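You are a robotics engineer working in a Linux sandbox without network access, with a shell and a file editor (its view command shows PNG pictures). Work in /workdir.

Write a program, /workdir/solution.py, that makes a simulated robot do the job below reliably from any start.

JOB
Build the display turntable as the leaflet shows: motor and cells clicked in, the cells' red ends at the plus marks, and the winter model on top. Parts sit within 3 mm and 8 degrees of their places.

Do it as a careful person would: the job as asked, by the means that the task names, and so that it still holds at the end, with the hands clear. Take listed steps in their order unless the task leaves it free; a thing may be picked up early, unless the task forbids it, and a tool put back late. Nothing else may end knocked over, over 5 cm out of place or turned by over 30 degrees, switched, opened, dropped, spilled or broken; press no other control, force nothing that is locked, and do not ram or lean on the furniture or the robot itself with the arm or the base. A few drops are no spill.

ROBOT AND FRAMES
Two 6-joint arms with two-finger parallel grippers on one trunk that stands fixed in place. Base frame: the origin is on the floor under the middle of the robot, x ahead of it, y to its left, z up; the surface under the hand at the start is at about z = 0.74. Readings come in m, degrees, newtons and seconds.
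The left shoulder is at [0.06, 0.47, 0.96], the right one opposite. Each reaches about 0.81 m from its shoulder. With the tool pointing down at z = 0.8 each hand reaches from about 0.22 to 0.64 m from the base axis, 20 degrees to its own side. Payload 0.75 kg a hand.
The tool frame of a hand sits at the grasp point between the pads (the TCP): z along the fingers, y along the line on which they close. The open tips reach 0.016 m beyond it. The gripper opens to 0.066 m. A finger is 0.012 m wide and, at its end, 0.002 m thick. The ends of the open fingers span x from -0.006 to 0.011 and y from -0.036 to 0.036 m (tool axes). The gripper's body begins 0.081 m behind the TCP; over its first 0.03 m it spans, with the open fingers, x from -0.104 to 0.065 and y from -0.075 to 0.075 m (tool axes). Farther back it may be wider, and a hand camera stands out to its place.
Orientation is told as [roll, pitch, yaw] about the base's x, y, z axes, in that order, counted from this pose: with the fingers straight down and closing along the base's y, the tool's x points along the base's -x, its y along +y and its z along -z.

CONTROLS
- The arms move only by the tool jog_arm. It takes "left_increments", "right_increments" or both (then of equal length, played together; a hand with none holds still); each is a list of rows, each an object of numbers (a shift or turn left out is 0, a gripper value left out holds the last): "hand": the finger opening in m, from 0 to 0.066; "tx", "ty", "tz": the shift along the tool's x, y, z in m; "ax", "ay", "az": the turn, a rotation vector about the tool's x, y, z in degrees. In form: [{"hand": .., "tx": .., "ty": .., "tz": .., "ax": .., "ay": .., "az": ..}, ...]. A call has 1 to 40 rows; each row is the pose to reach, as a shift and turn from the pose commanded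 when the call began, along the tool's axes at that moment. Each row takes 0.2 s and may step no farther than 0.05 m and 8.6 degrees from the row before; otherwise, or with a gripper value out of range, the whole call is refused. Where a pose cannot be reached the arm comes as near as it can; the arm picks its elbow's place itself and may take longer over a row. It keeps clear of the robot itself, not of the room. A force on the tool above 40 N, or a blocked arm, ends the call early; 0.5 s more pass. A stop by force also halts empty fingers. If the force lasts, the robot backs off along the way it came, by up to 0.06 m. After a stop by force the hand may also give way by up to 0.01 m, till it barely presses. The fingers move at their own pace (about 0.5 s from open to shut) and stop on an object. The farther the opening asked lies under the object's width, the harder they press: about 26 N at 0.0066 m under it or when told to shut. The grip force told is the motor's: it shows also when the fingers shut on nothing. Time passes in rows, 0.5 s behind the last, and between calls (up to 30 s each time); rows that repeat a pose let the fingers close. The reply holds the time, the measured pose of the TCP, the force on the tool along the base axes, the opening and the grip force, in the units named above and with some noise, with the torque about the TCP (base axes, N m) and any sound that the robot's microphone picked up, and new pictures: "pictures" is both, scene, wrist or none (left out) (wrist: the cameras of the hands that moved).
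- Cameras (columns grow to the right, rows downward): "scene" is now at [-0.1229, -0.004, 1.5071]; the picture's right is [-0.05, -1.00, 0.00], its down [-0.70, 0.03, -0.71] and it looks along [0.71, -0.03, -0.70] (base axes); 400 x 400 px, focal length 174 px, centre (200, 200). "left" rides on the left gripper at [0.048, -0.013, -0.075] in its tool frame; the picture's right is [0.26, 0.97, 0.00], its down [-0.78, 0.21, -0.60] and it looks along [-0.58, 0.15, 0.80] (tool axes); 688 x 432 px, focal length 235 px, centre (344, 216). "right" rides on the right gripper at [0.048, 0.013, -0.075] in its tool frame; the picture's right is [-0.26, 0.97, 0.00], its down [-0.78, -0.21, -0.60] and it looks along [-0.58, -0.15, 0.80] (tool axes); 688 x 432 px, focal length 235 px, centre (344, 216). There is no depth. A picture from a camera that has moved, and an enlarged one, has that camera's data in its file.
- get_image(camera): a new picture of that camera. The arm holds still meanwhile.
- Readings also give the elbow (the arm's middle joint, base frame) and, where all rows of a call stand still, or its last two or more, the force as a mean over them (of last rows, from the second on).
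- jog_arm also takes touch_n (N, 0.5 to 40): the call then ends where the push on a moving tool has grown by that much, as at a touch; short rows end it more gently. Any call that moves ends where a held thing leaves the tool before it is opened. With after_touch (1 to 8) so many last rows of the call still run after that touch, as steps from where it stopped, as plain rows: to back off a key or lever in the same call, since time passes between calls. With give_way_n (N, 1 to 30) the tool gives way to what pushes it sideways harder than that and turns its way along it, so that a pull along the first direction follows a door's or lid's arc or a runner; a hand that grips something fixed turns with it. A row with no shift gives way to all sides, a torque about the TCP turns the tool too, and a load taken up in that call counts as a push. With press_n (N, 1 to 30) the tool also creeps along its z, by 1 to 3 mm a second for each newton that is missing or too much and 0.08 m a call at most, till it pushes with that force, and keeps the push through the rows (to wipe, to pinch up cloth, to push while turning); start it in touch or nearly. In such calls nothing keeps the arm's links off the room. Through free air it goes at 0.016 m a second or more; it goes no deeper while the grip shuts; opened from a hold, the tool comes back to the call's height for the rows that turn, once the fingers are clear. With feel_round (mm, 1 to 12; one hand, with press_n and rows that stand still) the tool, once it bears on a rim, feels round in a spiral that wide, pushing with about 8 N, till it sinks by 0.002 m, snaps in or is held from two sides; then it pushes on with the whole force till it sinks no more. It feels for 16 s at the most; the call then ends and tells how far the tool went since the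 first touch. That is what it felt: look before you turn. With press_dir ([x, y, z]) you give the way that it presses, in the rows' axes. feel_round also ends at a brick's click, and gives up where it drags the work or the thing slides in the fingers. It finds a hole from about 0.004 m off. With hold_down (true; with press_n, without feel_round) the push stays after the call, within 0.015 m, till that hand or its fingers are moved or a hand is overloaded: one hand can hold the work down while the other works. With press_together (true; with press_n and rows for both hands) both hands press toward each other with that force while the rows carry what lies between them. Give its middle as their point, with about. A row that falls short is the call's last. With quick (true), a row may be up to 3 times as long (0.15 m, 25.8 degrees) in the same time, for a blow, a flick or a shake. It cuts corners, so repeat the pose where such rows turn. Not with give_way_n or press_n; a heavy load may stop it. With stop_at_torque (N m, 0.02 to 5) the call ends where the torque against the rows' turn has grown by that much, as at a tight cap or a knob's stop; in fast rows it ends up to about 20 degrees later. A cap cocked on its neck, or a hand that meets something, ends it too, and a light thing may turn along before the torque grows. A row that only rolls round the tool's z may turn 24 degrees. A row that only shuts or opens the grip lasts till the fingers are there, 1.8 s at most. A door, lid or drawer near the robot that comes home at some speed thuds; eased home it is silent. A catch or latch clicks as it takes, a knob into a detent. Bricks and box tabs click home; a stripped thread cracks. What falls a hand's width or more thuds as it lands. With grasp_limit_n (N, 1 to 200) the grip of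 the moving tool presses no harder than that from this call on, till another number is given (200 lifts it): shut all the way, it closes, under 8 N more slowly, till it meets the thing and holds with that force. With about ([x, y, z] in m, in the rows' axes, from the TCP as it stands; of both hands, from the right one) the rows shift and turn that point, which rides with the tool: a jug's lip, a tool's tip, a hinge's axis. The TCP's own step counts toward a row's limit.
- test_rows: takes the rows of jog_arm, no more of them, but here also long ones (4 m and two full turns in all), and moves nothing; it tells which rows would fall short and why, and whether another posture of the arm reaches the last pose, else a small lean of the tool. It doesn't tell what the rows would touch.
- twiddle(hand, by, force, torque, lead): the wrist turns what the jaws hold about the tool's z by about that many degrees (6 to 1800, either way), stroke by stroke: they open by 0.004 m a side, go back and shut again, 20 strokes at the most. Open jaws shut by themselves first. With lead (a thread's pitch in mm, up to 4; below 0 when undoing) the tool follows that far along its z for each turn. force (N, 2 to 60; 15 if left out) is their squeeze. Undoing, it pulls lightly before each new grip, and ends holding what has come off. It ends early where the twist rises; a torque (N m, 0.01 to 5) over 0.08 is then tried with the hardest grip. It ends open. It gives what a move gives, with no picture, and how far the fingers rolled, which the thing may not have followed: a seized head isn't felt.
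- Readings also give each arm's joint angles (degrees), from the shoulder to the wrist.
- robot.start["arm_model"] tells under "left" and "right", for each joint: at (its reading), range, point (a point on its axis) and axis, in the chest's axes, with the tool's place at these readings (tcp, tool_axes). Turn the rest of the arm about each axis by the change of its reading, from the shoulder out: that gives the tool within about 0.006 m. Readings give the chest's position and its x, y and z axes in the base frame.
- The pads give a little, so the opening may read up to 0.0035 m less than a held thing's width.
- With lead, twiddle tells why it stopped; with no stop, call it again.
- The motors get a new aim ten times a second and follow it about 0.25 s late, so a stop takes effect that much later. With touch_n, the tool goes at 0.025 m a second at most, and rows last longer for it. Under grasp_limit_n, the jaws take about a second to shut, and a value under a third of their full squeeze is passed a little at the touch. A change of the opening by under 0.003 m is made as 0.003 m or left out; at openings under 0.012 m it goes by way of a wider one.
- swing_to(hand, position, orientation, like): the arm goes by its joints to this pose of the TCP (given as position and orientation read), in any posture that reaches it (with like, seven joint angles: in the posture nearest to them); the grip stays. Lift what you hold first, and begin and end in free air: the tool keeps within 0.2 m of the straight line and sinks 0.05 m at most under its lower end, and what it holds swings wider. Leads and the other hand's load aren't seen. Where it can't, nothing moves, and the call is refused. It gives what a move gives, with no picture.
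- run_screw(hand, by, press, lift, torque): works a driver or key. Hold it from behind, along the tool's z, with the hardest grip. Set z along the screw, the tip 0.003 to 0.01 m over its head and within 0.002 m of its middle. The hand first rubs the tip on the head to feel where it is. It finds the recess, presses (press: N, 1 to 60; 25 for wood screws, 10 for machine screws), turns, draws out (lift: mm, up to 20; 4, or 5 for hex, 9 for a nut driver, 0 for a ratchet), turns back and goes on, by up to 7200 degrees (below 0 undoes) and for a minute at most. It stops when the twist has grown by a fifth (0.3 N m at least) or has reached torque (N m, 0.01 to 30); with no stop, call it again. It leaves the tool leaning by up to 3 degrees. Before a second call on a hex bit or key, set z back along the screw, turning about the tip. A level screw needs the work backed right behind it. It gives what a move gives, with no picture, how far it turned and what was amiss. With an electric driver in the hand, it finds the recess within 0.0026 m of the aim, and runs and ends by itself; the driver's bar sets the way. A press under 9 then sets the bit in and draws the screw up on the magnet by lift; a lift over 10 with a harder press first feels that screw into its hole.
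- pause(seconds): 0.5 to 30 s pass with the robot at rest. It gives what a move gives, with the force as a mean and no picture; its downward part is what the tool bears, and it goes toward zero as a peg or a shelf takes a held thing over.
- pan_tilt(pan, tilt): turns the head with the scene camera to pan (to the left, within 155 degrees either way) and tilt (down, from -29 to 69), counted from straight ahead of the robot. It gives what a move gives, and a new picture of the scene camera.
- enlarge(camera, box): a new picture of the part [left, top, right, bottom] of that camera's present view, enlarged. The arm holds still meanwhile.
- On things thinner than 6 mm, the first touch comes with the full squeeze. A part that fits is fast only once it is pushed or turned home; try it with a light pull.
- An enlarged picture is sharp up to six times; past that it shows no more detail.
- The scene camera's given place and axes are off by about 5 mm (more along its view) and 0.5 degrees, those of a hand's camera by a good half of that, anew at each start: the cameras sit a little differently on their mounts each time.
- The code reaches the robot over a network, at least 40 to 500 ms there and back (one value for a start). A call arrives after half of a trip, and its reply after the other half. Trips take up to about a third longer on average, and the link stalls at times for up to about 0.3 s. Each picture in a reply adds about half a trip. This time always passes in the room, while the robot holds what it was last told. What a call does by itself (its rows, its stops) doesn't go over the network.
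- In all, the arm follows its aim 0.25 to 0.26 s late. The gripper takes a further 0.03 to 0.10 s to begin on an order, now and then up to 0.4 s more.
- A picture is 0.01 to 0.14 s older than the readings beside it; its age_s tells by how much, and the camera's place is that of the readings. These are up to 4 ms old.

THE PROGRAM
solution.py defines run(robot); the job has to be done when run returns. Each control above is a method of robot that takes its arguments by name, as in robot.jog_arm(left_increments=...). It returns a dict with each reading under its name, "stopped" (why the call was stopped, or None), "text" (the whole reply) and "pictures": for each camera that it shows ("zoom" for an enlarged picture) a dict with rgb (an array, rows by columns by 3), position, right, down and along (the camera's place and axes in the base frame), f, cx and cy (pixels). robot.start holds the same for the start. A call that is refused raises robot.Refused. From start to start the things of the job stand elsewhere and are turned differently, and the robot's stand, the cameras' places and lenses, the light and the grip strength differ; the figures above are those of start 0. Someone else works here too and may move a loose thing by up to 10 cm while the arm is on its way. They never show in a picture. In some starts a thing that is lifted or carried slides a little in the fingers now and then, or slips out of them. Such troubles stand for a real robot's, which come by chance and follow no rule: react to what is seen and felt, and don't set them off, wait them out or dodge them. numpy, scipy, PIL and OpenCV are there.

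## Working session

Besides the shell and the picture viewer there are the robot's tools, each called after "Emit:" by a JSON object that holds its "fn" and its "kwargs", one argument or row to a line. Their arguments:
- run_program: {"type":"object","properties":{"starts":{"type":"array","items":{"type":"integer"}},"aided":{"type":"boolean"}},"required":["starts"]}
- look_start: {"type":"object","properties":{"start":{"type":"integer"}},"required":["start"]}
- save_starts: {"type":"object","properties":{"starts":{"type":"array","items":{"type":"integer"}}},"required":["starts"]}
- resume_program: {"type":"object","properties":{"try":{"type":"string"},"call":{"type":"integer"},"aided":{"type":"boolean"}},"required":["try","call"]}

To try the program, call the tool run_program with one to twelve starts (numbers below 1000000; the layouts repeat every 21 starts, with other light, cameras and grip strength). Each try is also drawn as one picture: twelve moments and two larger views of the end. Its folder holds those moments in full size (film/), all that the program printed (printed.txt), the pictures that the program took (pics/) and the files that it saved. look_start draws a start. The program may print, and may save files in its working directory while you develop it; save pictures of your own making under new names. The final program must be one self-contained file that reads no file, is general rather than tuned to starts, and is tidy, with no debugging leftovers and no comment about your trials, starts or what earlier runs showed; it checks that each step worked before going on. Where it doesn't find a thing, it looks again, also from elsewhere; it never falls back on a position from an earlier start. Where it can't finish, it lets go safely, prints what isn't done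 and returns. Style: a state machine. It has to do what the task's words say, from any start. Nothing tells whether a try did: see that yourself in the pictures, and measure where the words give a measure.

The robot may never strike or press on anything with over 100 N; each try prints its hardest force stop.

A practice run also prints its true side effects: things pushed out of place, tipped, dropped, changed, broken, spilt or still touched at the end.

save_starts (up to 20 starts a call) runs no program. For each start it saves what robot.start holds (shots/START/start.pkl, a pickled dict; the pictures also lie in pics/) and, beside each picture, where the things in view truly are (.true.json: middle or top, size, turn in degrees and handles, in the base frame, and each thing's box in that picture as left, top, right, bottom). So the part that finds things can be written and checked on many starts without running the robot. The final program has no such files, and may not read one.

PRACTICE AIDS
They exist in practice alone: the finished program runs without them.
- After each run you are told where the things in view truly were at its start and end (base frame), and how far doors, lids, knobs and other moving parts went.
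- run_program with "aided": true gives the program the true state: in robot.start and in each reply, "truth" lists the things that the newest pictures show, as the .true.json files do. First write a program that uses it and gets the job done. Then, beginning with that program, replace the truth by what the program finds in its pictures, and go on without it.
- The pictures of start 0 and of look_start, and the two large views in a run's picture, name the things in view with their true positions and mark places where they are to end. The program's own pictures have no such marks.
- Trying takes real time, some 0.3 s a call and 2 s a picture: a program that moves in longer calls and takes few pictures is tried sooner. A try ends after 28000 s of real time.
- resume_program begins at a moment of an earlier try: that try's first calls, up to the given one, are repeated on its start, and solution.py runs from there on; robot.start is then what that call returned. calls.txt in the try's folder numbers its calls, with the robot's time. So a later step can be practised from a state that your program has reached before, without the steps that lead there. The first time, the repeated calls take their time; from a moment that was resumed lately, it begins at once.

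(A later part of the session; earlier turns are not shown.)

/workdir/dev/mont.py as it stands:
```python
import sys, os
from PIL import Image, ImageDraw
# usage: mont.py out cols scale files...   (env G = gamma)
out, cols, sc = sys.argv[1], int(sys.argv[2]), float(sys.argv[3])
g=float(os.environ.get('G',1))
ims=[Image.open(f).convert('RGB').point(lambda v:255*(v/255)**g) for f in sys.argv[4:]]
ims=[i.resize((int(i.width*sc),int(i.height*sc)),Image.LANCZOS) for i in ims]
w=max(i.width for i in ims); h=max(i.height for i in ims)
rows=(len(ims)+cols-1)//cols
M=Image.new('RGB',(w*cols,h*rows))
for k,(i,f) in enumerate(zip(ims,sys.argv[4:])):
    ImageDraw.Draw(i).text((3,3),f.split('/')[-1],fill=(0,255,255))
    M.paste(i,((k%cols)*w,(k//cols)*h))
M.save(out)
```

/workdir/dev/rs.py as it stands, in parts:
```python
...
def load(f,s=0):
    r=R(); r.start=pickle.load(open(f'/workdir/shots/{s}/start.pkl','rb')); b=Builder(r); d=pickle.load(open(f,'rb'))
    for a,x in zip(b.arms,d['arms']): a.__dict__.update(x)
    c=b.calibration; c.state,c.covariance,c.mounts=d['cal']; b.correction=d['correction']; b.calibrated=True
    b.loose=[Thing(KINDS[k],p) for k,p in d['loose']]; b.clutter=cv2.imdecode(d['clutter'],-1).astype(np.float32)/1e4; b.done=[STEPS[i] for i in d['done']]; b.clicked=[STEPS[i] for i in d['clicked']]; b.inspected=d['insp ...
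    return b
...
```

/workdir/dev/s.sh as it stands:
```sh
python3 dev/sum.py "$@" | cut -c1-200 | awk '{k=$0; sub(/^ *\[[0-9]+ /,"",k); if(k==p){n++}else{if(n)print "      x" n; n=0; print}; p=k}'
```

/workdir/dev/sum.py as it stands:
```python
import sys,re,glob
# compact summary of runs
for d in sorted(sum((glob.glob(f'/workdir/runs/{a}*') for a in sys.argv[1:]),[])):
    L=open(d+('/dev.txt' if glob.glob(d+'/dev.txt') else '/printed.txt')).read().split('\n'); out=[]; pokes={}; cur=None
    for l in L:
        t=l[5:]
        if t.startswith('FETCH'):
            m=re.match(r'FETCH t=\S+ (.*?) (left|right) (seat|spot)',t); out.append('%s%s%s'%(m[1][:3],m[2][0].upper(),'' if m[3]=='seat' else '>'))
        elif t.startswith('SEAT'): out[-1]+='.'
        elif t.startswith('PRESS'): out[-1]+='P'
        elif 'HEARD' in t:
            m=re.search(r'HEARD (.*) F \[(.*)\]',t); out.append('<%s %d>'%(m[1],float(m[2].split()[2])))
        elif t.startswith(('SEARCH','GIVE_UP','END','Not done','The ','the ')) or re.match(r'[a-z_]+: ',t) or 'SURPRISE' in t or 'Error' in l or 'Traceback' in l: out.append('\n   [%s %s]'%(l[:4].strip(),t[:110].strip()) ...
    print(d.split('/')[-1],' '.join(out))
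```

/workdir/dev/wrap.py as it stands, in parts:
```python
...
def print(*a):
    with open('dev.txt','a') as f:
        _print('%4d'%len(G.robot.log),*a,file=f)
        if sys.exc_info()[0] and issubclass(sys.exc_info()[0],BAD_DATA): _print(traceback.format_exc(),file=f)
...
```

```bash
cd /workdir; sh dev/s.sh 024 2>&1 | head -150
```

```text
024_start105 celL> rolL> motL> basL> 
   [141 drag: the left arm did not arrive: stopped in row 17 (left hand): the held thing left the tool; the commanded] basL> celL. <snap 4> celL. <snap 16> motL 
   [298 grasp: the motor is not where it was seen] motL. <snap 18> larL. smaL. rolL. rolL. rolL..... plaR. modR 
   [608 line_up: the right arm did not arrive: stopped in row 7 (right hand): the force on the tool passed its limit a] 
   [611 set_down: the right arm did not arrive: stopped in row 20 (right hand): the arm was blocked; the commanded pos] <thud 0> 
   [618 survey: the right arm did not arrive: stopped in row 19 (right hand): the arm was blocked; the commanded pose] 
   [620 survey: the right arm did not arrive: out of reach] 
      x5
   [632 survey: the right arm did not arrive: stopped in row 19 (right hand): the arm was blocked; the commanded pose] modR> 
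   [682 grasp: the right arm did not arrive: out of reach] modR> modR> 
   [710 choose: the model cannot be taken where it lies] modR> 
   [723 fetch: the right arm did not arrive: stopped in row 17 (right hand): the arm was blocked; the commanded pose i] modR 
   [741 fetch: the right arm did not arrive: stopped in row 9 (right hand): the force on the tool passed its limit at] modR> modR> 
   [770 choose: the model cannot be taken where it lies] modR> 
   [781 fetch: the right arm did not arrive: stopped in row 13 (right hand): the force on the tool passed its limit at] 
   [796 choose: the model cannot be taken where it lies] modR modR modR> modR> 
   [825 fetch: a place is out of the right arm's reach] modR> modR> 
   [855 choose: the model cannot be taken where it lies] modR> modR> 
      x1
   [903 choose: the model cannot be taken where it lies] modR 
   [914 fetch: the right arm did not arrive: stopped in row 8 (right hand): the force on the tool passed its limit at] modR> modR> 
   [943 choose: the model cannot be taken where it lies] modR 
   [954 fetch: the right arm did not arrive: stopped in row 8 (right hand): the force on the tool passed its limit at] modR> 
   [972 fetch: the right arm did not arrive: stopped in row 18 (right hand): the arm was blocked (hand on something ou] modR> 
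   [992 fetch: the right arm did not arrive: stopped in row 17 (right hand): the arm was blocked (hand on something ou] modR 
   [1009 fetch: the right arm did not arrive: stopped in row 9 (right hand): the force on the tool passed its limit at] modR> modR> 
   [1038 choose: the model cannot be taken where it lies] modR modR 
   [1067 fetch: a place is out of the right arm's reach] 
   [1067 GIVE_UP t=2206/2055] 
   [1067 Not done: model] 
   [1072 END troubles 31 done 9 real 2062]
024_start106 smaL> 
   [41 fetch: the small gear is not where it was seen] motL> basR> celL. <snap 15> celL. <snap 7> motL. <snap 17> larL> larL. smaL. rolL.. rolL. rolL> rolL. plaR. modR. 
   [533 END troubles 1 done 10 real 898]
024_start109 smaL> basR> celL. <snap 6> celL. <snap 5> motL. <snap 19> larL. smaL. rolL. rolL. rolL> 
   [348 fetch: the roller is not where it was seen] rolL> rolL. plaR. modR. 
   [499 END troubles 1 done 10 real 850]
024_start112 basR> celL 
   [96 carry: the left arm did not arrive: stopped in row 5 (left hand): the held thing left the tool; the commanded] celL 
   [136 grasp: the fingers do not get down round the cell] celL 
   [155 base left 0.97 816 mm[4.03 1.68 0.09] deg[-0.0 -0.0 0.2] SURPRISE] 
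   [174 grasp: the fingers do not get down round the cell] celL celL 
   [201 base left 0.96 668 mm[5.49 2.08 -0.13] deg[-0.1 0.1 0.0] SURPRISE] 
   [218 grasp: the fingers do not get down round the cell] celL 
      x2
   [301 grasp: the left arm did not arrive: stopped in row 5 (left hand): the force on the tool passed its limit at 42] celL 
   [322 grasp: the left arm did not arrive: stopped in row 6 (left hand): the force on the tool passed its limit at 40] celL 
   [343 grasp: the left arm did not arrive: stopped in row 6 (left hand): the force on the tool passed its limit at 41] celL 
   [364 grasp: the left arm did not arrive: stopped in row 5 (left hand): the force on the tool passed its limit at 43] celL 
   [385 grasp: the left arm did not arrive: stopped in row 6 (left hand): the force on the tool passed its limit at 40] celL 
   [419 grasp: the fingers do not get down round the cell] celL 
   [469 grasp: the left arm did not arrive: stopped in row 1 (left hand): the force on the tool passed its limit at 42] celL. <snap 8> celL. <snap 11> motL.P <snap 22> larL> larL. smaR 
   [662 grasp: the small gear is not where it was seen] smaR. rolL.. rolL. rolR. plaR. modR. 
   [904 END troubles 14 done 10 real 1803]
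024_start113 basR> celL. <snap 16> celL. <snap 12> motL. <snap 18> larL> larL. 
   [237 choose: the small gear cannot be taken where it lies] smaL 
   [248 fetch: the small gear is not where it was seen] smaL. rolL. rolL. rolL> rolL. plaR. modR. 
   [491 END troubles 2 done 10 real 845]
024_start114 
   [28 base right 0.97 478 mm[41.82 -30.04 0.01] deg[-0.0 -0.3 -0.3] SURPRISE] celL> rolL> smaR> motL> basR> celL. <snap 12> celL. <snap 5> motL. <snap 13> larL> larL. smaL................ 
   [508 seat: the small gear does not go into its seat] smaL. rolL. rolL. rolL. plaR. modR. 
   [735 END troubles 1 done 10 real 1271]
024_start116 
   [21 base right 0.97 676 mm[41.78 -38.00 -0.41] deg[0.1 0.0 1.2] SURPRISE] basR> celL. <snap 10> celL. <snap 11> motL. <snap 19> larL... smaL. rolL.. rolL> rolL. rolL> rolL. plaR. modR. 
   [525 END troubles 0 done 10 real 832]
024_start117 basR> celL. <snap 7> celL. <snap 13> motL.P <snap 29> larL> larL. smaR> smaR. rolL. rolL.. rolL> rolL. plaR. modR. 
   [554 END troubles 0 done 10 real 875]
024_start213 larL> motL> 
   [66 fetch: the motor is not where it was seen] motL> basR> celL. <snap 14> celL. <snap 10> motL. <snap 19> larL. smaR. rolL. rolL> rolL. rolL> rolL. plaR. modR. 
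   [555 END troubles 1 done 10 real 956]
024_start216 basR> celL 
   [82 grasp: the cell is not where it was seen] celL. <snap 7> celL celL> celL. <snap 6> motL.P <snap 27> larL. smaL> 
   [293 grasp: the small gear is not in the fingers] smaL> smaL. rolL. rolL. rolL. plaR 
   [496 carry: the right arm did not arrive: stopped in row 8 (right hand): the held thing left the tool; the commande] plaR. modR. 
   [592 END troubles 3 done 10 real 1003]
024_start223 rolL> 
   [41 fetch: the roller is not where it was seen] rolL> basR> celL. <snap 7> celL. <snap 9> motL. <snap 18> larL. smaL> smaL. rolL. rolL. plaR> rolR> rolR. plaR. modR. 
   [596 END troubles 1 done 10 real 896]
024_start229 basL> celL. <snap 9> celL. <snap 18> motL. <snap 18> larL> larL. smaL. rolL. rolL. rolL> rolL. plaR. modR. 
   [486 END troubles 0 done 10 real 742]
```

View /workdir/runs/024_start105/film.png

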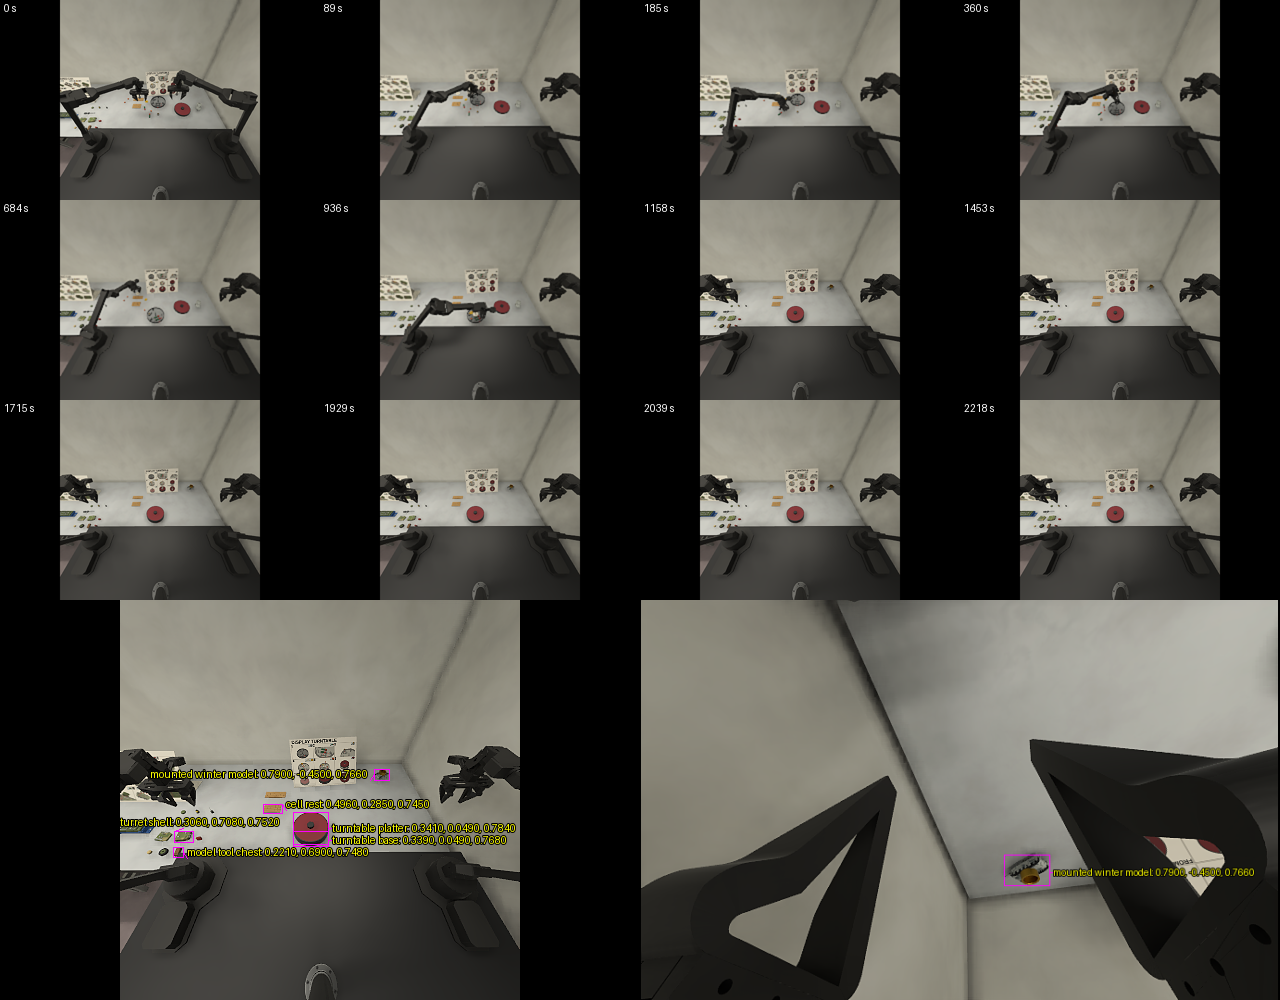

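```bash
cd /workdir; grep -n "FETCH.*model" runs/024_start105/dev.txt | head -2; awk '$1>=590 && $1<=690' runs/024_start105/dev.txt | cut -c1-330; python3 - <<'E'
import pickle,numpy as np
L=pickle.load(open('/workdir/runs/024_start105/log.pkl','rb'))
for i in range(598,622):
    n,k,r=L[i]
    rows=k.get('right_increments')
    print(i+1,n,len(rows) if rows else {a:b for a,b in k.items() if a!='box'},r.get('right_position'),r.get('right_joint angles'),r.get('right_contact_force'),r.get('right_finger_gap'),(r.get('stopped') or '')[:150],r.get('heard'))
E
```

```text
220: 584 FETCH t=1055/1081 model right seat cost 2.4 pitch 0 [479.3 -440.7 740.6 | -0.0 -0.0 -116.5]
261: 643 FETCH t=1156/1180 model right spot [ 0.59 -0.5   0.74] cost 3.4 pitch -16 [663.1 -623.7 740.2 | -0.1 -0.0 88.2]
 594     sink mm[0.52 0.49 7.93] deg[-0.2 0.4 -0.3] F [-0.4  1.   2.3] | 5
 597     sink mm[0.90 0.59 -0.40] deg[-0.1 0.3 -0.5] F [-0.8  0.   0.7] | 3
 599 CARRY t=1082/1098
 603     held model 0.60 0.60 0.59 0.62 0.51 0.62 0.35 0.27 0.29 0.28 mm[1.40 -0.03 -3.53] deg[-0.1 0.1 0.2] gap 49.2
 604     base right 1.00 265 mm[1.26 1.25 -0.15] deg[0.2 -0.6 -0.0] 
 608 line_up: the right arm did not arrive: stopped in row 7 (right hand): the force on the tool passed its limit at 40 N (the readings are from after the stop); the commanded pose is now the measured one
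 608 RECOVER t=1099/1118
 609 SET_DOWN t=1100/1120
 611 set_down: the right arm did not arrive: stopped in row 20 (right hand): the arm was blocked; the commanded pose is now the measured one
 611 RECOVER t=1108/1128
 614     sink mm[96.12 8.85 103.35] deg[2.3 -23.7 0.6] F [-5.7 -0.8 -3.3] | 1
 616       HEARD thud F [-4.9  0.  -0.6]
 617 SURVEY t=1119/1137
 618 survey: the right arm did not arrive: stopped in row 19 (right hand): the arm was blocked; the commanded pose is now the measured one
 618 RECOVER t=1125/1141
 618 SURVEY t=1125/1141
 620 survey: the right arm did not arrive: out of reach
 620 RECOVER t=1128/1143
 620 SURVEY t=1128/1143
 622 survey: the right arm did not arrive: out of reach
 622 RECOVER t=1131/1145
 622 SURVEY t=1131/1145
 624 survey: the right arm did not arrive: out of reach
 624 RECOVER t=1134/1148
 624 SURVEY t=1134/1148
 626 survey: the right arm did not arrive: out of reach
 626 RECOVER t=1137/1150
 626 SURVEY t=1137/1150
 628 survey: the right arm did not arrive: out of reach
 628 RECOVER t=1139/1152
 628 SURVEY t=1139/1152
 630 survey: the right arm did not arrive: out of reach
 630 RECOVER t=1143/1154
 630 SURVEY t=1143/1154
 632 survey: the right arm did not arrive: stopped in row 19 (right hand): the arm was blocked; the commanded pose is now the measured one
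 632 RECOVER t=1149/1159
 632 SURVEY t=1149/1159
 643     model 0.51
 643 FETCH t=1156/1180 model right spot [ 0.59 -0.5   0.74] cost 3.4 pitch -16 [663.1 -623.7 740.2 | -0.1 -0.0 88.2]
 645     loose model 0.48 0.32 0.23 0.38 0.49 0.53 0.47 0.55 0.50 0.34 0.54 0.55 mm[-28.57 -22.49 0.03] deg[0.1 -0.1 -177.2] z -0.0 tilt 0
 654     loose model 0.56 0.56 0.56 0.55 0.37 0.55 0.34 0.56 0.56 mm[-7.82 -4.44 0.01] deg[-0.0 -0.0 0.5] z 0.0 tilt 0
 661     loose model 0.56 0.56 0.56 0.56 0.56 0.40 0.34 0.56 0.56 mm[-4.71 -0.64 0.00] deg[-0.0 -0.0 0.2] z 0.0 tilt 0
 668     loose model 0.56 0.56 0.56 0.56 0.55 0.35 0.31 0.56 0.56 mm[-5.15 0.42 0.01] deg[0.0 0.0 0.0] z 0.0 tilt 0
 675     loose model 0.56 0.56 0.56 0.56 0.56 0.35 0.40 0.56 0.56 mm[-3.27 0.20 -0.01] deg[-0.0 -0.0 -0.6] z 0.0 tilt 0
 681     sink mm[16.60 75.78 121.45] deg[-67.1 1.6 2.2] F [-6.  -1.4  1.1] | 5
 682     sink mm[-75.87 288.41 428.56] deg[-163.2 -47.3 -33.1] F [ 3.9  0.6 -1.6] | 0
 682 grasp: the right arm did not arrive: out of reach
 682 RECOVER t=1309/1279
 686 SURVEY t=1314/1282
599 jog_arm 2 [0.4806, -0.4403, 0.7914] [4.3, 29.2, 0.0, 103.2, -0.6, 47.3, 30.2] [0.2, 0.0, -5.5] 0.0492  None
600 jog_arm 9 [0.4809, -0.4405, 0.8573] [4.3, 21.7, 0.0, 100.4, -0.6, 57.4, 29.9] [0.2, 1.1, -5.0] 0.0492  None
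601 jog_arm 17 [0.3432, 0.0529, 0.856] [61.5, 62.4, 0.0, 25.7, 0.1, 91.5, 33.6] [-4.1, -7.8, -1.4] 0.0492  None
602 jog_arm 1 [0.3434, 0.0515, 0.839] [61.5, 63.4, 0.0, 27.1, -0.2, 90.0, 33.6] [6.4, 12.6, -2.7] 0.0492  None
603 enlarge {'camera': 'right'} None None None None  None
604 get_image {'camera': 'right'} None None None None  None
605 jog_arm 2 [0.346, 0.0561, 0.8393] [61.5, 65.0, 0.0, 23.8, -0.2, 90.7, 33.1] [4.0, 7.1, -2.7] 0.0492  None
606 jog_arm 2 [0.344, 0.0555, 0.8475] [61.5, 65.9, 0.0, 20.4, 0.2, 93.8, 33.4] [-1.7, -5.8, -2.6] 0.0492  None
607 jog_arm 3 [0.3496, 0.0638, 0.8441] [61.5, 70.5, 0.0, 11.9, 0.0, 95.5, 33.7] [-0.7, -0.2, 0.1] 0.0492  None
608 jog_arm 40 [0.3834, 0.1007, 0.8836] [61.4, 72.5, 0.0, 2.2, -3.1, 87.1, 7.7] [-2.3, -4.7, -3.6] 0.0492 stopped in row 7 (right hand): the force on the tool passed its limit at 40 N (the readings are from after the stop); the commanded pose is now the me None
609 pause {'seconds': 0.5} [0.3826, 0.0997, 0.883] [61.4, 72.5, 0.0, 2.2, -3.0, 87.4, 7.7] [-0.4, -2.1, -2.4] 0.0492  None
610 swing_to {'hand': 'right', 'position': [0.38488823671386374, 0.103115968043104, 0.9008520144585612], 'orientation': [-0.28934635712875234, -20.3990992065774, 53.326083903743196], 'like': [61.379454196945964, 71.00164370997517, 0.0, 2.198129012482591, -3.085458766070204, 86.675, 7.687696791036921]} [0.3836, 0.1013, 0.8843] [61.4, 70.9, 0.0, 5.3, -3.1, 85.7, 7.7] [1.8, 3.9, 1.5] 0.0492  None
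611 jog_arm 20 [0.5802, -0.4185, 0.8908] [5.7, 72.4, 0.0, 1.2, -0.2, 126.6, 1.7] [-4.0, -0.3, -3.0] 0.0492 stopped in row 20 (right hand): the arm was blocked; the commanded pose is now the measured one None
612 pause {'seconds': 0.5} [0.5801, -0.4185, 0.8907] [5.7, 72.4, 0.0, 1.2, -0.2, 126.6, 1.7] [-5.3, -0.6, -2.7] 0.0492  None
613 jog_arm 6 [0.6143, -0.4154, 0.8873] [5.7, 71.4, 0.0, 2.1, -0.2, 116.3, 1.2] [6.7, 0.6, 2.3] 0.0492  None
614 jog_arm 10 [0.6624, -0.41, 0.8762] [5.8, 71.8, 0.0, 2.9, -0.2, 101.7, 1.1] [-5.7, -0.8, -3.3] 0.0492 stopped in row 10 (right hand): the arm was blocked; the commanded pose is now the measured one None
615 jog_arm 1 [0.6651, -0.4096, 0.8891] [5.8, 70.4, 0.0, 3.4, -0.2, 101.3, 1.1] [5.4, 0.4, 1.8] 0.0492  None
616 jog_arm 1 [0.6645, -0.4097, 0.8881] [5.8, 71.0, 0.0, 2.5, -0.2, 101.7, 1.1] [-4.9, 0.0, -0.6] 0.0574  thud
617 swing_to {'hand': 'right', 'position': [0.6662799942346502, -0.40977937177575174, 0.8961114816462166], 'orientation': [-0.04109147579013662, -5.891438230638251, 4.592014981370635], 'like': [5.737453426574145, 69.9, 0.0, 3.12209129145955, -0.1615254052276065, 101.13496986629012, 1.0578147830214293]} [0.6639, -0.4097, 0.885] [5.8, 70.7, 0.0, 3.6, -0.2, 101.3, 1.1] [5.3, 0.1, 2.4] 0.0574  None
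618 jog_arm 19 [0.6489, -0.4192, 0.9075] [5.0, 69.3, 0.0, 1.9, -0.3, 107.2, 0.2] [-5.4, 0.4, -2.4] 0.0574 stopped in row 19 (right hand): the arm was blocked; the commanded pose is now the measured one None
619 swing_to {'hand': 'right', 'position': [0.6515509639452908, -0.41913334528534485, 0.9230718234021049], 'orientation': [-0.27289539447419087, -3.525042631648389, 4.597694084472886], 'like': [5.0291963815753995, 67.55286159923055, 0.0, 2.388045602763331, -0.3128578370131202, 106.5825568636122, 0.29097587184354146]} [0.6503, -0.4191, 0.914] [5.0, 67.2, 0.0, 5.0, -0.3, 105.8, 0.2] [4.2, 0.4, 2.6] 0.0574  None
620 jog_arm 19 [0.6441, -0.4283, 0.9345] [4.2, 66.6, 0.0, 2.0, -0.4, 109.3, -0.5] [3.1, -0.8, -1.4] 0.0574  None
621 swing_to {'hand': 'right', 'position': [0.646039841552315, -0.42832304772757535, 0.9499284954076661], 'orientation': [-0.4010687948143114, -4.025177235951031, 4.600037702329099], 'like': [4.20928757752109, 64.71115113589039, 0.0, 2.781923502120608, -0.3952026043910382, 108.5253163732408, -0.5657838876593867]} [0.6455, -0.428, 0.9407] [4.2, 65.5, 0.0, 3.0, -0.4, 108.6, -0.5] [7.4, -0.6, 3.2] 0.0574  None
622 jog_arm 19 [0.6394, -0.4339, 0.9568] [3.7, 64.2, 0.0, 2.3, -0.4, 110.9, -1.1] [2.6, 0.2, -1.1] 0.0574  None
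```

```bash
cd /workdir; awk '$1>=85 && $1<=500' runs/024_start112/dev.txt | grep -v "base left 0.9.* deg\[[-0-9. ]*\] $" | cut -c1-210 | head -150; ls runs/024_start112/*.jpg | sed -n 1,60p | xargs -n1 basename | tr '\n' ' '
```

```text
  88     sink mm[0.45 -0.26 7.33] deg[0.9 -0.7 -0.1] F [-2.4  1.   1.5] | 4
  91     sink mm[0.17 -0.29 0.49] deg[0.9 -0.6 -0.3] F [-1.   0.9  2. ] | 3
  93 CARRY t=244/225
  96 carry: the left arm did not arrive: stopped in row 5 (left hand): the held thing left the tool; the commanded pose is now the measured one
  96 RECOVER t=254/235
 102 SURVEY t=263/241
 112     platter 1.00 model 0.94 large gear 0.95 cell 0.98 cell 0.86 roller 0.95 roller 0.89 roller 0.86 small gear 0.88 motor 0.81
 112 FETCH t=267/262 cell left seat cost 8.0 pitch 0 [369.9 40.1 755.3 | 0.0 -0.0 105.3]
 115     loose cell 0.33 0.53 0.70 0.34 0.53 0.70 0.56 0.57 0.74 0.53 0.62 0.74 mm[-6.79 2.26 8.53] deg[15.1 5.7 10.4] z 23.6 tilt 16
 117     sits cell False 0.42 mm[-0.64 1.38 0.09] deg[0.0 -0.0 3.2]
 128     loose cell 0.45 0.57 0.68 0.84 0.90 0.91 mm[-0.17 0.03 0.02] deg[0.0 0.0 0.2] z 22.9 tilt 16
 132     sink mm[-15.45 -11.53 7.95] deg[-0.3 0.2 -1.5] F [-4.3 -1.7  3.2] | 3
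 136     sink mm[-14.79 -11.46 4.84] deg[1.3 -2.3 -1.6] F [-6.3  1.5 15.1] | 4
 136 grasp: the fingers do not get down round the cell
 136 RECOVER t=331/310
 140 SURVEY t=337/317
 151     platter 1.00 model 0.95 large gear 0.95 cell 0.92 cell 0.83 roller 0.94 roller 0.92 roller 0.86 small gear 0.88 motor 0.81
 151 FETCH t=343/337 cell left seat cost 8.0 pitch 0 [369.5 40.8 756.0 | 0.0 -0.0 105.2]
 154     loose cell 0.46 0.47 0.68 0.45 0.47 0.66 0.58 0.62 0.74 0.52 0.63 0.73 mm[-2.22 2.85 7.27] deg[12.8 4.7 9.8] z 22.3 tilt 14
 155     base left 0.97 816 mm[4.03 1.68 0.09] deg[-0.0 -0.0 0.2] SURPRISE
 156     sits cell False 0.41 mm[-0.60 0.47 0.08] deg[0.0 -0.0 1.5]
 167     loose cell 0.70 0.61 0.95 0.93 0.95 0.96 mm[-0.25 0.35 1.61] deg[0.9 0.4 -0.0] z 23.9 tilt 15
 171     sink mm[-14.47 -9.31 6.45] deg[-0.2 0.7 -1.6] F [-8.7  4.5  3. ] | 3
 174     sink mm[-14.47 -9.66 4.48] deg[0.9 -1.0 -2.1] F [-9.9  5.1 13.6] | 3
 174 grasp: the fingers do not get down round the cell
 174 RECOVER t=405/384
 178 SURVEY t=411/391
 189     platter 1.00 model 0.95 large gear 0.93 cell 0.96 cell 0.78 roller 0.95 roller 0.89 roller 0.87 small gear 0.91 motor 0.78
 189 FETCH t=418/412 cell left seat cost 7.9 pitch 0 [373.4 42.6 755.9 | 0.0 -0.0 104.4]
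 192     loose cell 0.40 0.48 0.67 0.40 0.47 0.67 0.56 0.57 0.70 0.33 0.54 0.69 mm[8.82 -7.54 31.98] deg[-0.0 -0.0 15.7] z 47.0 tilt 0
 197     loose cell 0.49 0.61 0.72 0.08 0.49 0.73 0.51 0.61 0.72 0.58 0.60 0.75 mm[-10.47 3.79 -0.00] deg[-0.0 -0.0 -1.7] z 47.0 tilt 0
 197 FETCH t=458/442 cell left seat cost 1.9 pitch 0 [371.8 38.9 787.9 | -0.0 0.0 118.3]
 200     loose cell 0.52 0.56 0.68 0.29 0.60 0.66 0.55 0.53 0.66 0.53 0.55 0.68 mm[1.28 7.03 -23.31] deg[12.4 6.0 -4.9] z 23.7 tilt 14
 201     base left 0.96 668 mm[5.49 2.08 -0.13] deg[-0.1 0.1 0.0] SURPRISE
 202     sits cell False 0.47 mm[-0.76 -1.78 0.14] deg[0.0 -0.0 -5.0]
 209     loose cell 0.67 0.55 0.77 0.86 0.89 0.90 mm[0.07 -0.04 -0.00] deg[0.0 0.0 0.0] z 23.6 tilt 14
 214     sink mm[-13.11 -9.99 35.80] deg[3.4 -5.3 -2.6] F [-10.5   7.3  26.9] | 4
 218     sink mm[-13.75 -10.51 37.99] deg[9.3 -13.9 -4.0] F [-4.5 -1.  20.8] | 4
 218 grasp: the fingers do not get down round the cell
 218 RECOVER t=498/484
 222 SURVEY t=505/489
 232     platter 1.00 model 0.93 large gear 0.92 cell 0.82 cell 0.79 roller 0.93 roller 0.93 roller 0.88 small gear 0.88 motor 0.81
 232 FETCH t=509/512 cell left seat cost 7.9 pitch 0 [378.9 44.5 756.0 | 0.0 -0.0 104.3]
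 235     loose cell 0.42 0.59 0.74 0.39 0.60 0.73 0.59 0.65 0.73 0.53 0.65 0.73 mm[-5.49 0.83 7.30] deg[11.7 4.0 9.4] z 22.3 tilt 12
 237     sits cell False 0.39 mm[-0.45 0.85 0.09] deg[0.0 -0.0 0.5]
 246     loose cell 0.65 0.61 0.94 0.90 0.91 0.93 mm[2.33 0.64 2.01] deg[1.7 0.7 -0.0] z 24.4 tilt 14
 249     sink mm[-16.21 -6.09 4.17] deg[0.6 1.0 -1.1] F [-11.9   9.1  10.4] | 2
 251     sink mm[-14.29 -8.59 3.68] deg[0.3 -0.1 -1.9] F [-5.6 -0.1 21.7] | 2
 251 grasp: the fingers do not get down round the cell
 251 RECOVER t=566/558
 255 SURVEY t=573/565
 266     platter 1.00 model 0.94 large gear 0.92 cell 0.98 cell 0.77 roller 0.92 roller 0.90 roller 0.85 small gear 0.88 motor 0.82
 266 FETCH t=579/587 cell left seat cost 4.5 pitch 0 [378.3 44.6 755.9 | 0.0 -0.0 106.9]
 269     loose cell 0.40 0.56 0.73 0.40 0.56 0.72 0.63 0.66 0.73 0.45 0.66 0.73 mm[3.98 2.84 6.15] deg[9.7 3.7 7.7] z 21.2 tilt 10
 274     loose cell 0.60 0.59 0.87 0.91 0.92 0.87 mm[0.09 0.44 1.85] deg[1.1 0.5 0.3] z 23.0 tilt 12
 277     sink mm[-13.14 -7.43 7.91] deg[0.4 0.4 -1.8] F [-11.    8.9  15.6] | 2
 279     sink mm[-12.64 -7.57 8.39] deg[2.2 -2.0 -1.5] F [-15.5  14.   23.8] | 2
 279 grasp: the fingers do not get down round the cell
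 279 RECOVER t=627/618
 283 SURVEY t=634/624
 294     platter 1.00 model 0.94 large gear 0.90 cell 0.94 cell 0.94 roller 0.93 roller 0.91 roller 0.87 small gear 0.90 motor 0.78
 294 FETCH t=640/651 cell left seat cost 4.5 pitch 0 [378.3 44.7 755.9 | 0.0 -0.0 106.8]
 297     loose cell 0.47 0.76 1.00 mm[10.79 4.77 6.19] deg[10.5 3.9 7.2] z 21.2 tilt 11
 301 grasp: the left arm did not arrive: stopped in row 5 (left hand): the force on the tool passed its limit at 42 N (the readings are from after the stop); the commanded pose is now the measured one
 301 RECOVER t=679/671
 306 SURVEY t=686/677
 315     platter 1.00 model 0.93 large gear 0.91 cell 0.98 cell 0.82 roller 0.92 roller 0.91 roller 0.86 small gear 0.88 motor 0.83
 315 FETCH t=691/699 cell left seat cost 4.5 pitch 0 [378.3 44.6 755.9 | 0.0 -0.0 107.0]
 318     loose cell 0.52 0.76 1.00 mm[10.64 4.68 6.03] deg[9.7 3.6 7.2] z 21.1 tilt 10
 322 grasp: the left arm did not arrive: stopped in row 6 (left hand): the force on the tool passed its limit at 40 N (the readings are from after the stop); the commanded pose is now the measured one
 322 RECOVER t=728/718
 327 SURVEY t=735/725
 336     platter 1.00 model 0.94 large gear 0.95 cell 0.86 cell 0.77 roller 0.92 roller 0.89 roller 0.85 small gear 0.90 motor 0.88
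 336 FETCH t=740/743 cell left seat cost 4.5 pitch 0 [378.2 44.7 755.9 | 0.0 -0.0 107.1]
 339     loose cell 0.54 0.73 0.99 mm[10.71 4.23 6.26] deg[9.6 3.6 7.3] z 21.3 tilt 10
 343 grasp: the left arm did not arrive: stopped in row 6 (left hand): the force on the tool passed its limit at 41 N (the readings are from after the stop); the commanded pose is now the measured one
 343 RECOVER t=776/762
 348 SURVEY t=784/769
 357     platter 1.00 model 0.94 large gear 0.99 cell 0.94 cell 0.86 roller 0.92 roller 0.88 roller 0.85 small gear 0.89 motor 0.85
 357 FETCH t=788/788 cell left seat cost 4.5 pitch 0 [378.2 44.7 755.9 | 0.0 -0.0 106.9]
 360     loose cell 0.62 0.76 1.00 mm[10.85 4.28 6.16] deg[10.5 4.0 7.4] z 21.2 tilt 11
 364 grasp: the left arm did not arrive: stopped in row 5 (left hand): the force on the tool passed its limit at 43 N (the readings are from after the stop); the commanded pose is now the measured one
 364 RECOVER t=824/806
 369 SURVEY t=831/812
 378     platter 1.00 model 0.94 large gear 0.97 cell 0.98 cell 0.91 roller 0.92 roller 0.88 roller 0.85 small gear 0.90 motor 0.82
 378 FETCH t=835/831 cell left seat cost 4.5 pitch 0 [378.2 44.7 755.9 | 0.0 -0.0 107.0]
 381     loose cell 0.58 0.74 0.98 mm[10.72 3.96 6.32] deg[9.5 3.6 7.4] z 21.3 tilt 10
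 385 grasp: the left arm did not arrive: stopped in row 6 (left hand): the force on the tool passed its limit at 40 N (the readings are from after the stop); the commanded pose is now the measured one
 385 RECOVER t=872/850
 390 SURVEY t=879/859
 399     platter 1.00 model 0.94 large gear 0.95 cell 0.98 cell 0.75 roller 0.92 roller 0.91 roller 0.85 small gear 0.88 motor 0.85
 399 FETCH t=884/877 cell left seat cost 4.5 pitch 0 [378.3 44.6 755.9 | 0.0 -0.0 107.1]
 402     loose cell 0.54 0.79 0.99 mm[10.59 4.28 6.51] deg[9.5 3.6 7.3] z 21.5 tilt 10
 410     loose cell 0.48 0.57 0.89 0.81 0.79 0.77 mm[1.35 0.14 1.86] deg[0.6 0.3 0.1] z 23.4 tilt 11
 415     sink mm[-10.18 -5.98 8.15] deg[0.2 0.4 -1.5] F [-5.3  2.  16.8] | 4
 419     sink mm[-10.30 -6.68 9.26] deg[2.9 -3.8 -2.1] F [-11.7   9.   24. ] | 4
 419 grasp: the fingers do not get down round the cell
 419 RECOVER t=939/918
 423 SURVEY t=946/924
 432     platter 1.00 model 0.94 large gear 0.99 cell 0.86 cell 0.84 roller 0.95 roller 0.89 roller 0.83 small gear 0.90 motor 0.88
 432 CALIBRATE t=950/941
 434     base right 0.95 527 mm[16.29 3.46 -0.22] deg[0.0 -0.1 -0.9] 
 436     base right 0.95 820 mm[0.09 -0.04 0.03] deg[-0.0 0.0 -0.0] 
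 438     base right 0.96 608 mm[0.05 -0.04 0.04] deg[0.1 -0.0 0.1] 
 440     base right 0.89 673 mm[-0.23 -0.14 -0.10] deg[-0.1 0.0 -0.0] 
 442     base right 0.93 329 mm[0.45 0.27 -0.14] deg[0.1 -0.1 -0.1] 
 451     base left 0.89 794 mm[0.10 0.11 0.23] deg[-0.0 -0.0 -0.0] 
 453     [ 1.78  0.21 -0.28 -3.5  -1.08  3.65 -1.34 -0.36  0.25  2.69  0.85 -0.53] table 740.5 [14.08 -3.67  0.16]
 453 FETCH t=1037/993 cell left seat cost 7.0 pitch 8 [407.0 50.8 755.5 | 0.0 -0.0 107.3]
 456     loose cell 0.43 0.58 0.80 mm[-5.92 0.70 6.93] deg[10.9 4.2 7.1] z 21.9 tilt 12
 458     sits cell False 0.50 mm[1.02 1.04 0.44] deg[0.0 0.0 0.6]
 468     loose cell 0.69 0.64 0.81 0.83 0.89 0.90 mm[0.58 0.15 0.01] deg[-0.0 -0.0 0.2] z 21.9 tilt 12
 469 grasp: the left arm did not arrive: stopped in row 1 (left hand): the force on the tool passed its limit at 42 N (the readings are from after the stop); the commanded pose is now the measured one
 469 RECOVER t=1071/1020
 474 SURVEY t=1078/1025
 484     platter 1.00 model 0.93 large gear 0.97 cell 0.98 cell 0.75 roller 0.92 roller 0.89 roller 0.82 small gear 0.91 motor 0.82
 484 FETCH t=1083/1042 cell left seat cost 6.1 pitch -16 [407.3 50.7 755.6 | 0.0 -0.0 107.2]
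 487     loose cell 0.46 0.67 0.75 0.43 0.66 0.73 0.62 0.68 0.85 mm[-6.15 1.67 8.74] deg[10.3 3.9 7.6] z 23.8 tilt 11
 489     sits cell False 0.53 mm[-2.98 0.89 0.20] deg[-0.0 -0.3 -0.7]
 496     loose cell 0.74 0.67 0.95 0.94 0.93 0.95 mm[0.44 -0.79 -0.15] deg[-0.0 -0.0 -0.2] z 23.5 tilt 11
 498     sink mm[-2.16 4.70 -8.36] deg[1.9 -0.2 -0.2] F [ 1.5 -2.1  0.8] | 1
 498     sink mm[-2.16 4.70 -8.36] deg[1.9 -0.2 -0.2] F [ 1.5 -2.1  0.8] | 0
o001_12_survey.jpg o002_80_loosecell.jpg o003_83_loosecell.jpg o004_112_survey.jpg o005_115_loosecell.jpg o006_117_sitscell.jpg o007_128_loosecell.jpg o008_151_survey.jpg o009_154_loosecell.jpg o010_155_base.jpg o011_156_sitscell.jpg o012_167_loosecell.jpg o013_189_survey.jpg o014_192_loosecell.jpg o015_197_loosecell.jpg o016_200_loosecell.jpg o017_201_base.jpg o018_202_sitscell.jpg o019_209_loosecell.jpg o020_232_survey.jpg o021_235_loosecell.jpg o022_237_sitscell.jpg o023_246_loosecell.jpg o024_266_survey.jpg o025_269_loosecell.jpg o026_274_loosecell.jpg o027_294_survey.jpg o028_297_loosecell.jpg o029_315_survey.jpg o030_318_loosecell.jpg o031_336_survey.jpg o032_339_loosecell.jpg o033_357_survey.jpg o034_360_loosecell.jpg o035_378_survey.jpg o036_381_loosecell.jpg o037_399_survey.jpg o038_402_loosecell.jpg o039_410_loosecell.jpg o040_432_survey.jpg o041_456_loosecell.jpg o042_458_sitscell.jpg o043_468_loosecell.jpg o044_484_survey.jpg o045_487_loosecell.jpg o046_489_sitscell.jpg o047_496_loosecell.jpg o048_508_heldcell.jpg o049_511_heldcell.jpg o050_528_loosecell.jpg o051_533_loosecell.jpg o052_543_heldcell.jpg o053_547_heldcell.jpg o054_561_loosemotor.jpg o055_565_loosemotor.jpg o056_576_heldmotor.jpg o057_600_looselargegear.jpg o058_603_looselargegear.jpg o059_622_looselargegear.jpg o060_626_looselargegear.jpg 
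```

```bash
cd /workdir; R=runs/024_start112; python3 dev/mont.py /tmp/m.png 2 1 $R/o005_115_loosecell.jpg $R/o007_128_loosecell.jpg $R/o028_297_loosecell.jpg $R/o047_496_loosecell.jpg; python3 - <<'E'
import pickle,numpy as np
L=pickle.load(open('/workdir/runs/024_start112/log.pkl','rb'))
for i in list(range(115,138))+list(range(295,302)):
    n,k,r=L[i]
    rows=k.get('left_increments')
    if n in('get_image','enlarge'): continue
    print(i+1,n,len(rows) if rows else '',r.get('left_position'),r.get('left_orientation'),r.get('left_joint angles'),r.get('left_contact_force'),r.get('left_finger_gap'),(r.get('stopped') or '')[:50],r.get('heard'))
for i in (114,127,296):
    print([ (t.get('name'),t.get('middle'),t.get('turn')) for t in L[i][2].get('truth',[]) if 'cell' in str(t.get('name')) or 'base' in str(t.get('name'))])
print(L[127][2]['truth'][0])
E
```

```text
118 jog_arm 2 [0.3714, 0.0512, 0.8274] [11.6, 0.0, 104.4] [49.4, 45.8, 0.0, 64.4, 10.8, 75.2, 150.5] [0.7, -0.7, -2.3] 0.066  None
119 jog_arm 1 [0.3717, 0.0504, 0.8289] [11.5, 0.1, 104.4] [49.4, 45.7, 0.0, 64.2, 10.8, 75.3, 150.5] [1.4, -1.4, -2.9] 0.066  None
120 jog_arm 26 [0.3678, 0.0464, 0.8285] [-11.3, 0.3, -62.8] [49.8, 44.4, 0.0, 66.8, 11.5, 72.1, -16.8] [6.1, -6.2, -2.1] 0.066  None
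121 jog_arm 3 [0.3668, 0.0448, 0.8062] [-11.3, 0.4, -62.7] [50.0, 46.5, 0.0, 67.4, 11.6, 69.5, -17.1] [0.5, 0.5, 0.7] 0.066  None
122 jog_arm 2 [0.3668, 0.0452, 0.8053] [-10.8, 0.6, -62.5] [50.2, 46.5, 0.0, 67.4, 11.2, 69.4, -16.5] [-0.7, -2.2, 1.9] 0.066  None
123 jog_arm 2 [0.367, 0.0446, 0.8045] [-10.4, 0.4, -62.8] [50.4, 46.5, 0.0, 67.5, 10.8, 69.0, -16.6] [0.4, -2.0, 2.2] 0.066  None
124 jog_arm 2 [0.3667, 0.0447, 0.804] [-10.0, 0.6, -63.0] [50.6, 46.5, 0.0, 67.5, 10.3, 69.0, -16.4] [-1.7, 0.3, 2.3] 0.066  None
125 jog_arm 2 [0.3666, 0.0449, 0.8022] [-11.3, 0.2, -62.9] [50.1, 46.7, 0.0, 67.8, 11.7, 68.7, -17.5] [-0.1, -0.3, 1.9] 0.066  None
126 jog_arm 2 [0.3661, 0.0452, 0.8007] [-10.9, 0.5, -62.8] [50.2, 46.9, 0.0, 67.8, 11.3, 68.7, -17.0] [-2.5, 0.6, 1.9] 0.066  None
127 jog_arm 2 [0.3661, 0.045, 0.7994] [-10.1, 0.6, -62.9] [50.6, 46.9, 0.0, 67.9, 10.4, 68.4, -16.5] [-3.1, 1.3, 2.5] 0.066  None
129 jog_arm 1 [0.3531, 0.0359, 0.7993] [-10.3, 0.5, -64.3] [52.2, 46.9, 0.0, 67.9, 10.7, 68.3, -16.3] [-4.7, -1.8, 2.8] 0.0269  None
130 jog_arm 4 [0.3534, 0.0355, 0.794] [-8.6, 0.9, -63.7] [52.8, 47.3, 0.0, 67.9, 8.9, 67.5, -14.4] [-6.0, -1.1, 4.3] 0.0271  None
131 jog_arm 4 [0.354, 0.0347, 0.7891] [-9.7, 0.4, -64.0] [52.4, 47.9, 0.0, 68.0, 10.2, 66.8, -15.8] [-4.2, -2.4, 3.3] 0.0269  None
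132 jog_arm 5 [0.3539, 0.0343, 0.7869] [-11.5, 0.0, -63.8] [51.7, 48.2, 0.0, 68.0, 12.3, 66.7, -17.3] [-4.3, -1.7, 3.2] 0.0265  None
133 jog_arm 3 [0.3536, 0.0343, 0.7844] [-9.0, 0.6, -63.5] [52.7, 48.3, 0.0, 68.1, 9.6, 66.2, -14.9] [-5.1, -2.5, 5.1] 0.0262  None
134 jog_arm 4 [0.3536, 0.0345, 0.7833] [-8.4, 0.7, -63.5] [52.9, 48.4, 0.0, 68.1, 8.9, 66.0, -14.4] [-5.3, -2.8, 10.8] 0.026  None
135 jog_arm 4 [0.3537, 0.0345, 0.7833] [-8.4, 0.6, -63.8] [52.9, 48.4, 0.0, 68.2, 8.9, 66.0, -14.7] [-8.4, 2.9, 9.4] 0.026  None
136 jog_arm 4 [0.3537, 0.0344, 0.7833] [-8.5, 0.6, -63.9] [52.9, 48.4, 0.0, 68.1, 9.0, 66.1, -14.9] [-6.3, 1.5, 15.1] 0.026  None
137 pause  [0.3538, 0.0344, 0.7833] [-8.5, 0.6, -63.9] [52.9, 48.4, 0.0, 68.1, 9.0, 66.1, -14.9] [-6.8, 0.4, 15.6] 0.026  None
138 jog_arm 1 [0.3536, 0.0345, 0.7833] [-8.5, 0.6, -64.0] [52.9, 48.4, 0.0, 68.1, 9.0, 66.0, -14.9] [-2.9, 3.6, 10.8] 0.026  None
296 jog_arm 1 [0.3819, 0.0568, 0.8163] [11.2, 0.4, 106.1] [48.2, 46.6, 0.0, 64.9, 10.8, 73.2, 150.6] [1.4, -2.6, 2.5] 0.066  None
298 jog_arm 3 [0.3834, 0.057, 0.8412] [11.0, 0.5, 106.3] [48.1, 44.7, 0.0, 63.6, 10.5, 76.2, 151.4] [0.8, 0.1, -3.6] 0.066  None
299 jog_arm 27 [0.3899, 0.0529, 0.8365] [4.2, 4.0, -68.0] [53.6, 45.6, 0.0, 62.4, -5.2, 75.0, -13.1] [4.3, -6.1, -0.8] 0.066  None
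300 jog_arm 4 [0.3905, 0.0544, 0.8165] [4.1, 4.3, -69.9] [53.4, 47.1, 0.0, 63.4, -5.4, 72.5, -14.9] [-9.3, 12.3, 33.1] 0.066  None
301 jog_arm 5 [0.3905, 0.0536, 0.8165] [4.0, 4.3, -70.6] [53.5, 47.1, 0.0, 63.4, -5.3, 72.5, -15.6] [-0.6, 0.8, 2.2] 0.066 stopped in row 5 (left hand): the force on the too None
302 pause  [0.3905, 0.0537, 0.8166] [4.0, 4.2, -70.4] [53.5, 47.1, 0.0, 63.4, -5.4, 72.5, -15.4] [-0.6, -0.4, 0.3] 0.066  None
[('turntable base', None, None), ('green cell', None, None), ('green cell', None, None), ('cell rest', None, None)]
[('turntable base', None, None), ('green cell', None, None), ('green cell', None, None), ('cell rest', None, None)]
[('turntable base', None, None), ('green cell', None, None), ('green cell', None, None), ('cell rest', None, None)]
{'name': 'turntable base', 'centre': [0.338, 0.03, 0.768], 'size': [0.184, 0.186, 0.056], 'yaw': 117.0, 'tilt': 0, 'foot_top_z': [0.74, 0.796]}
```

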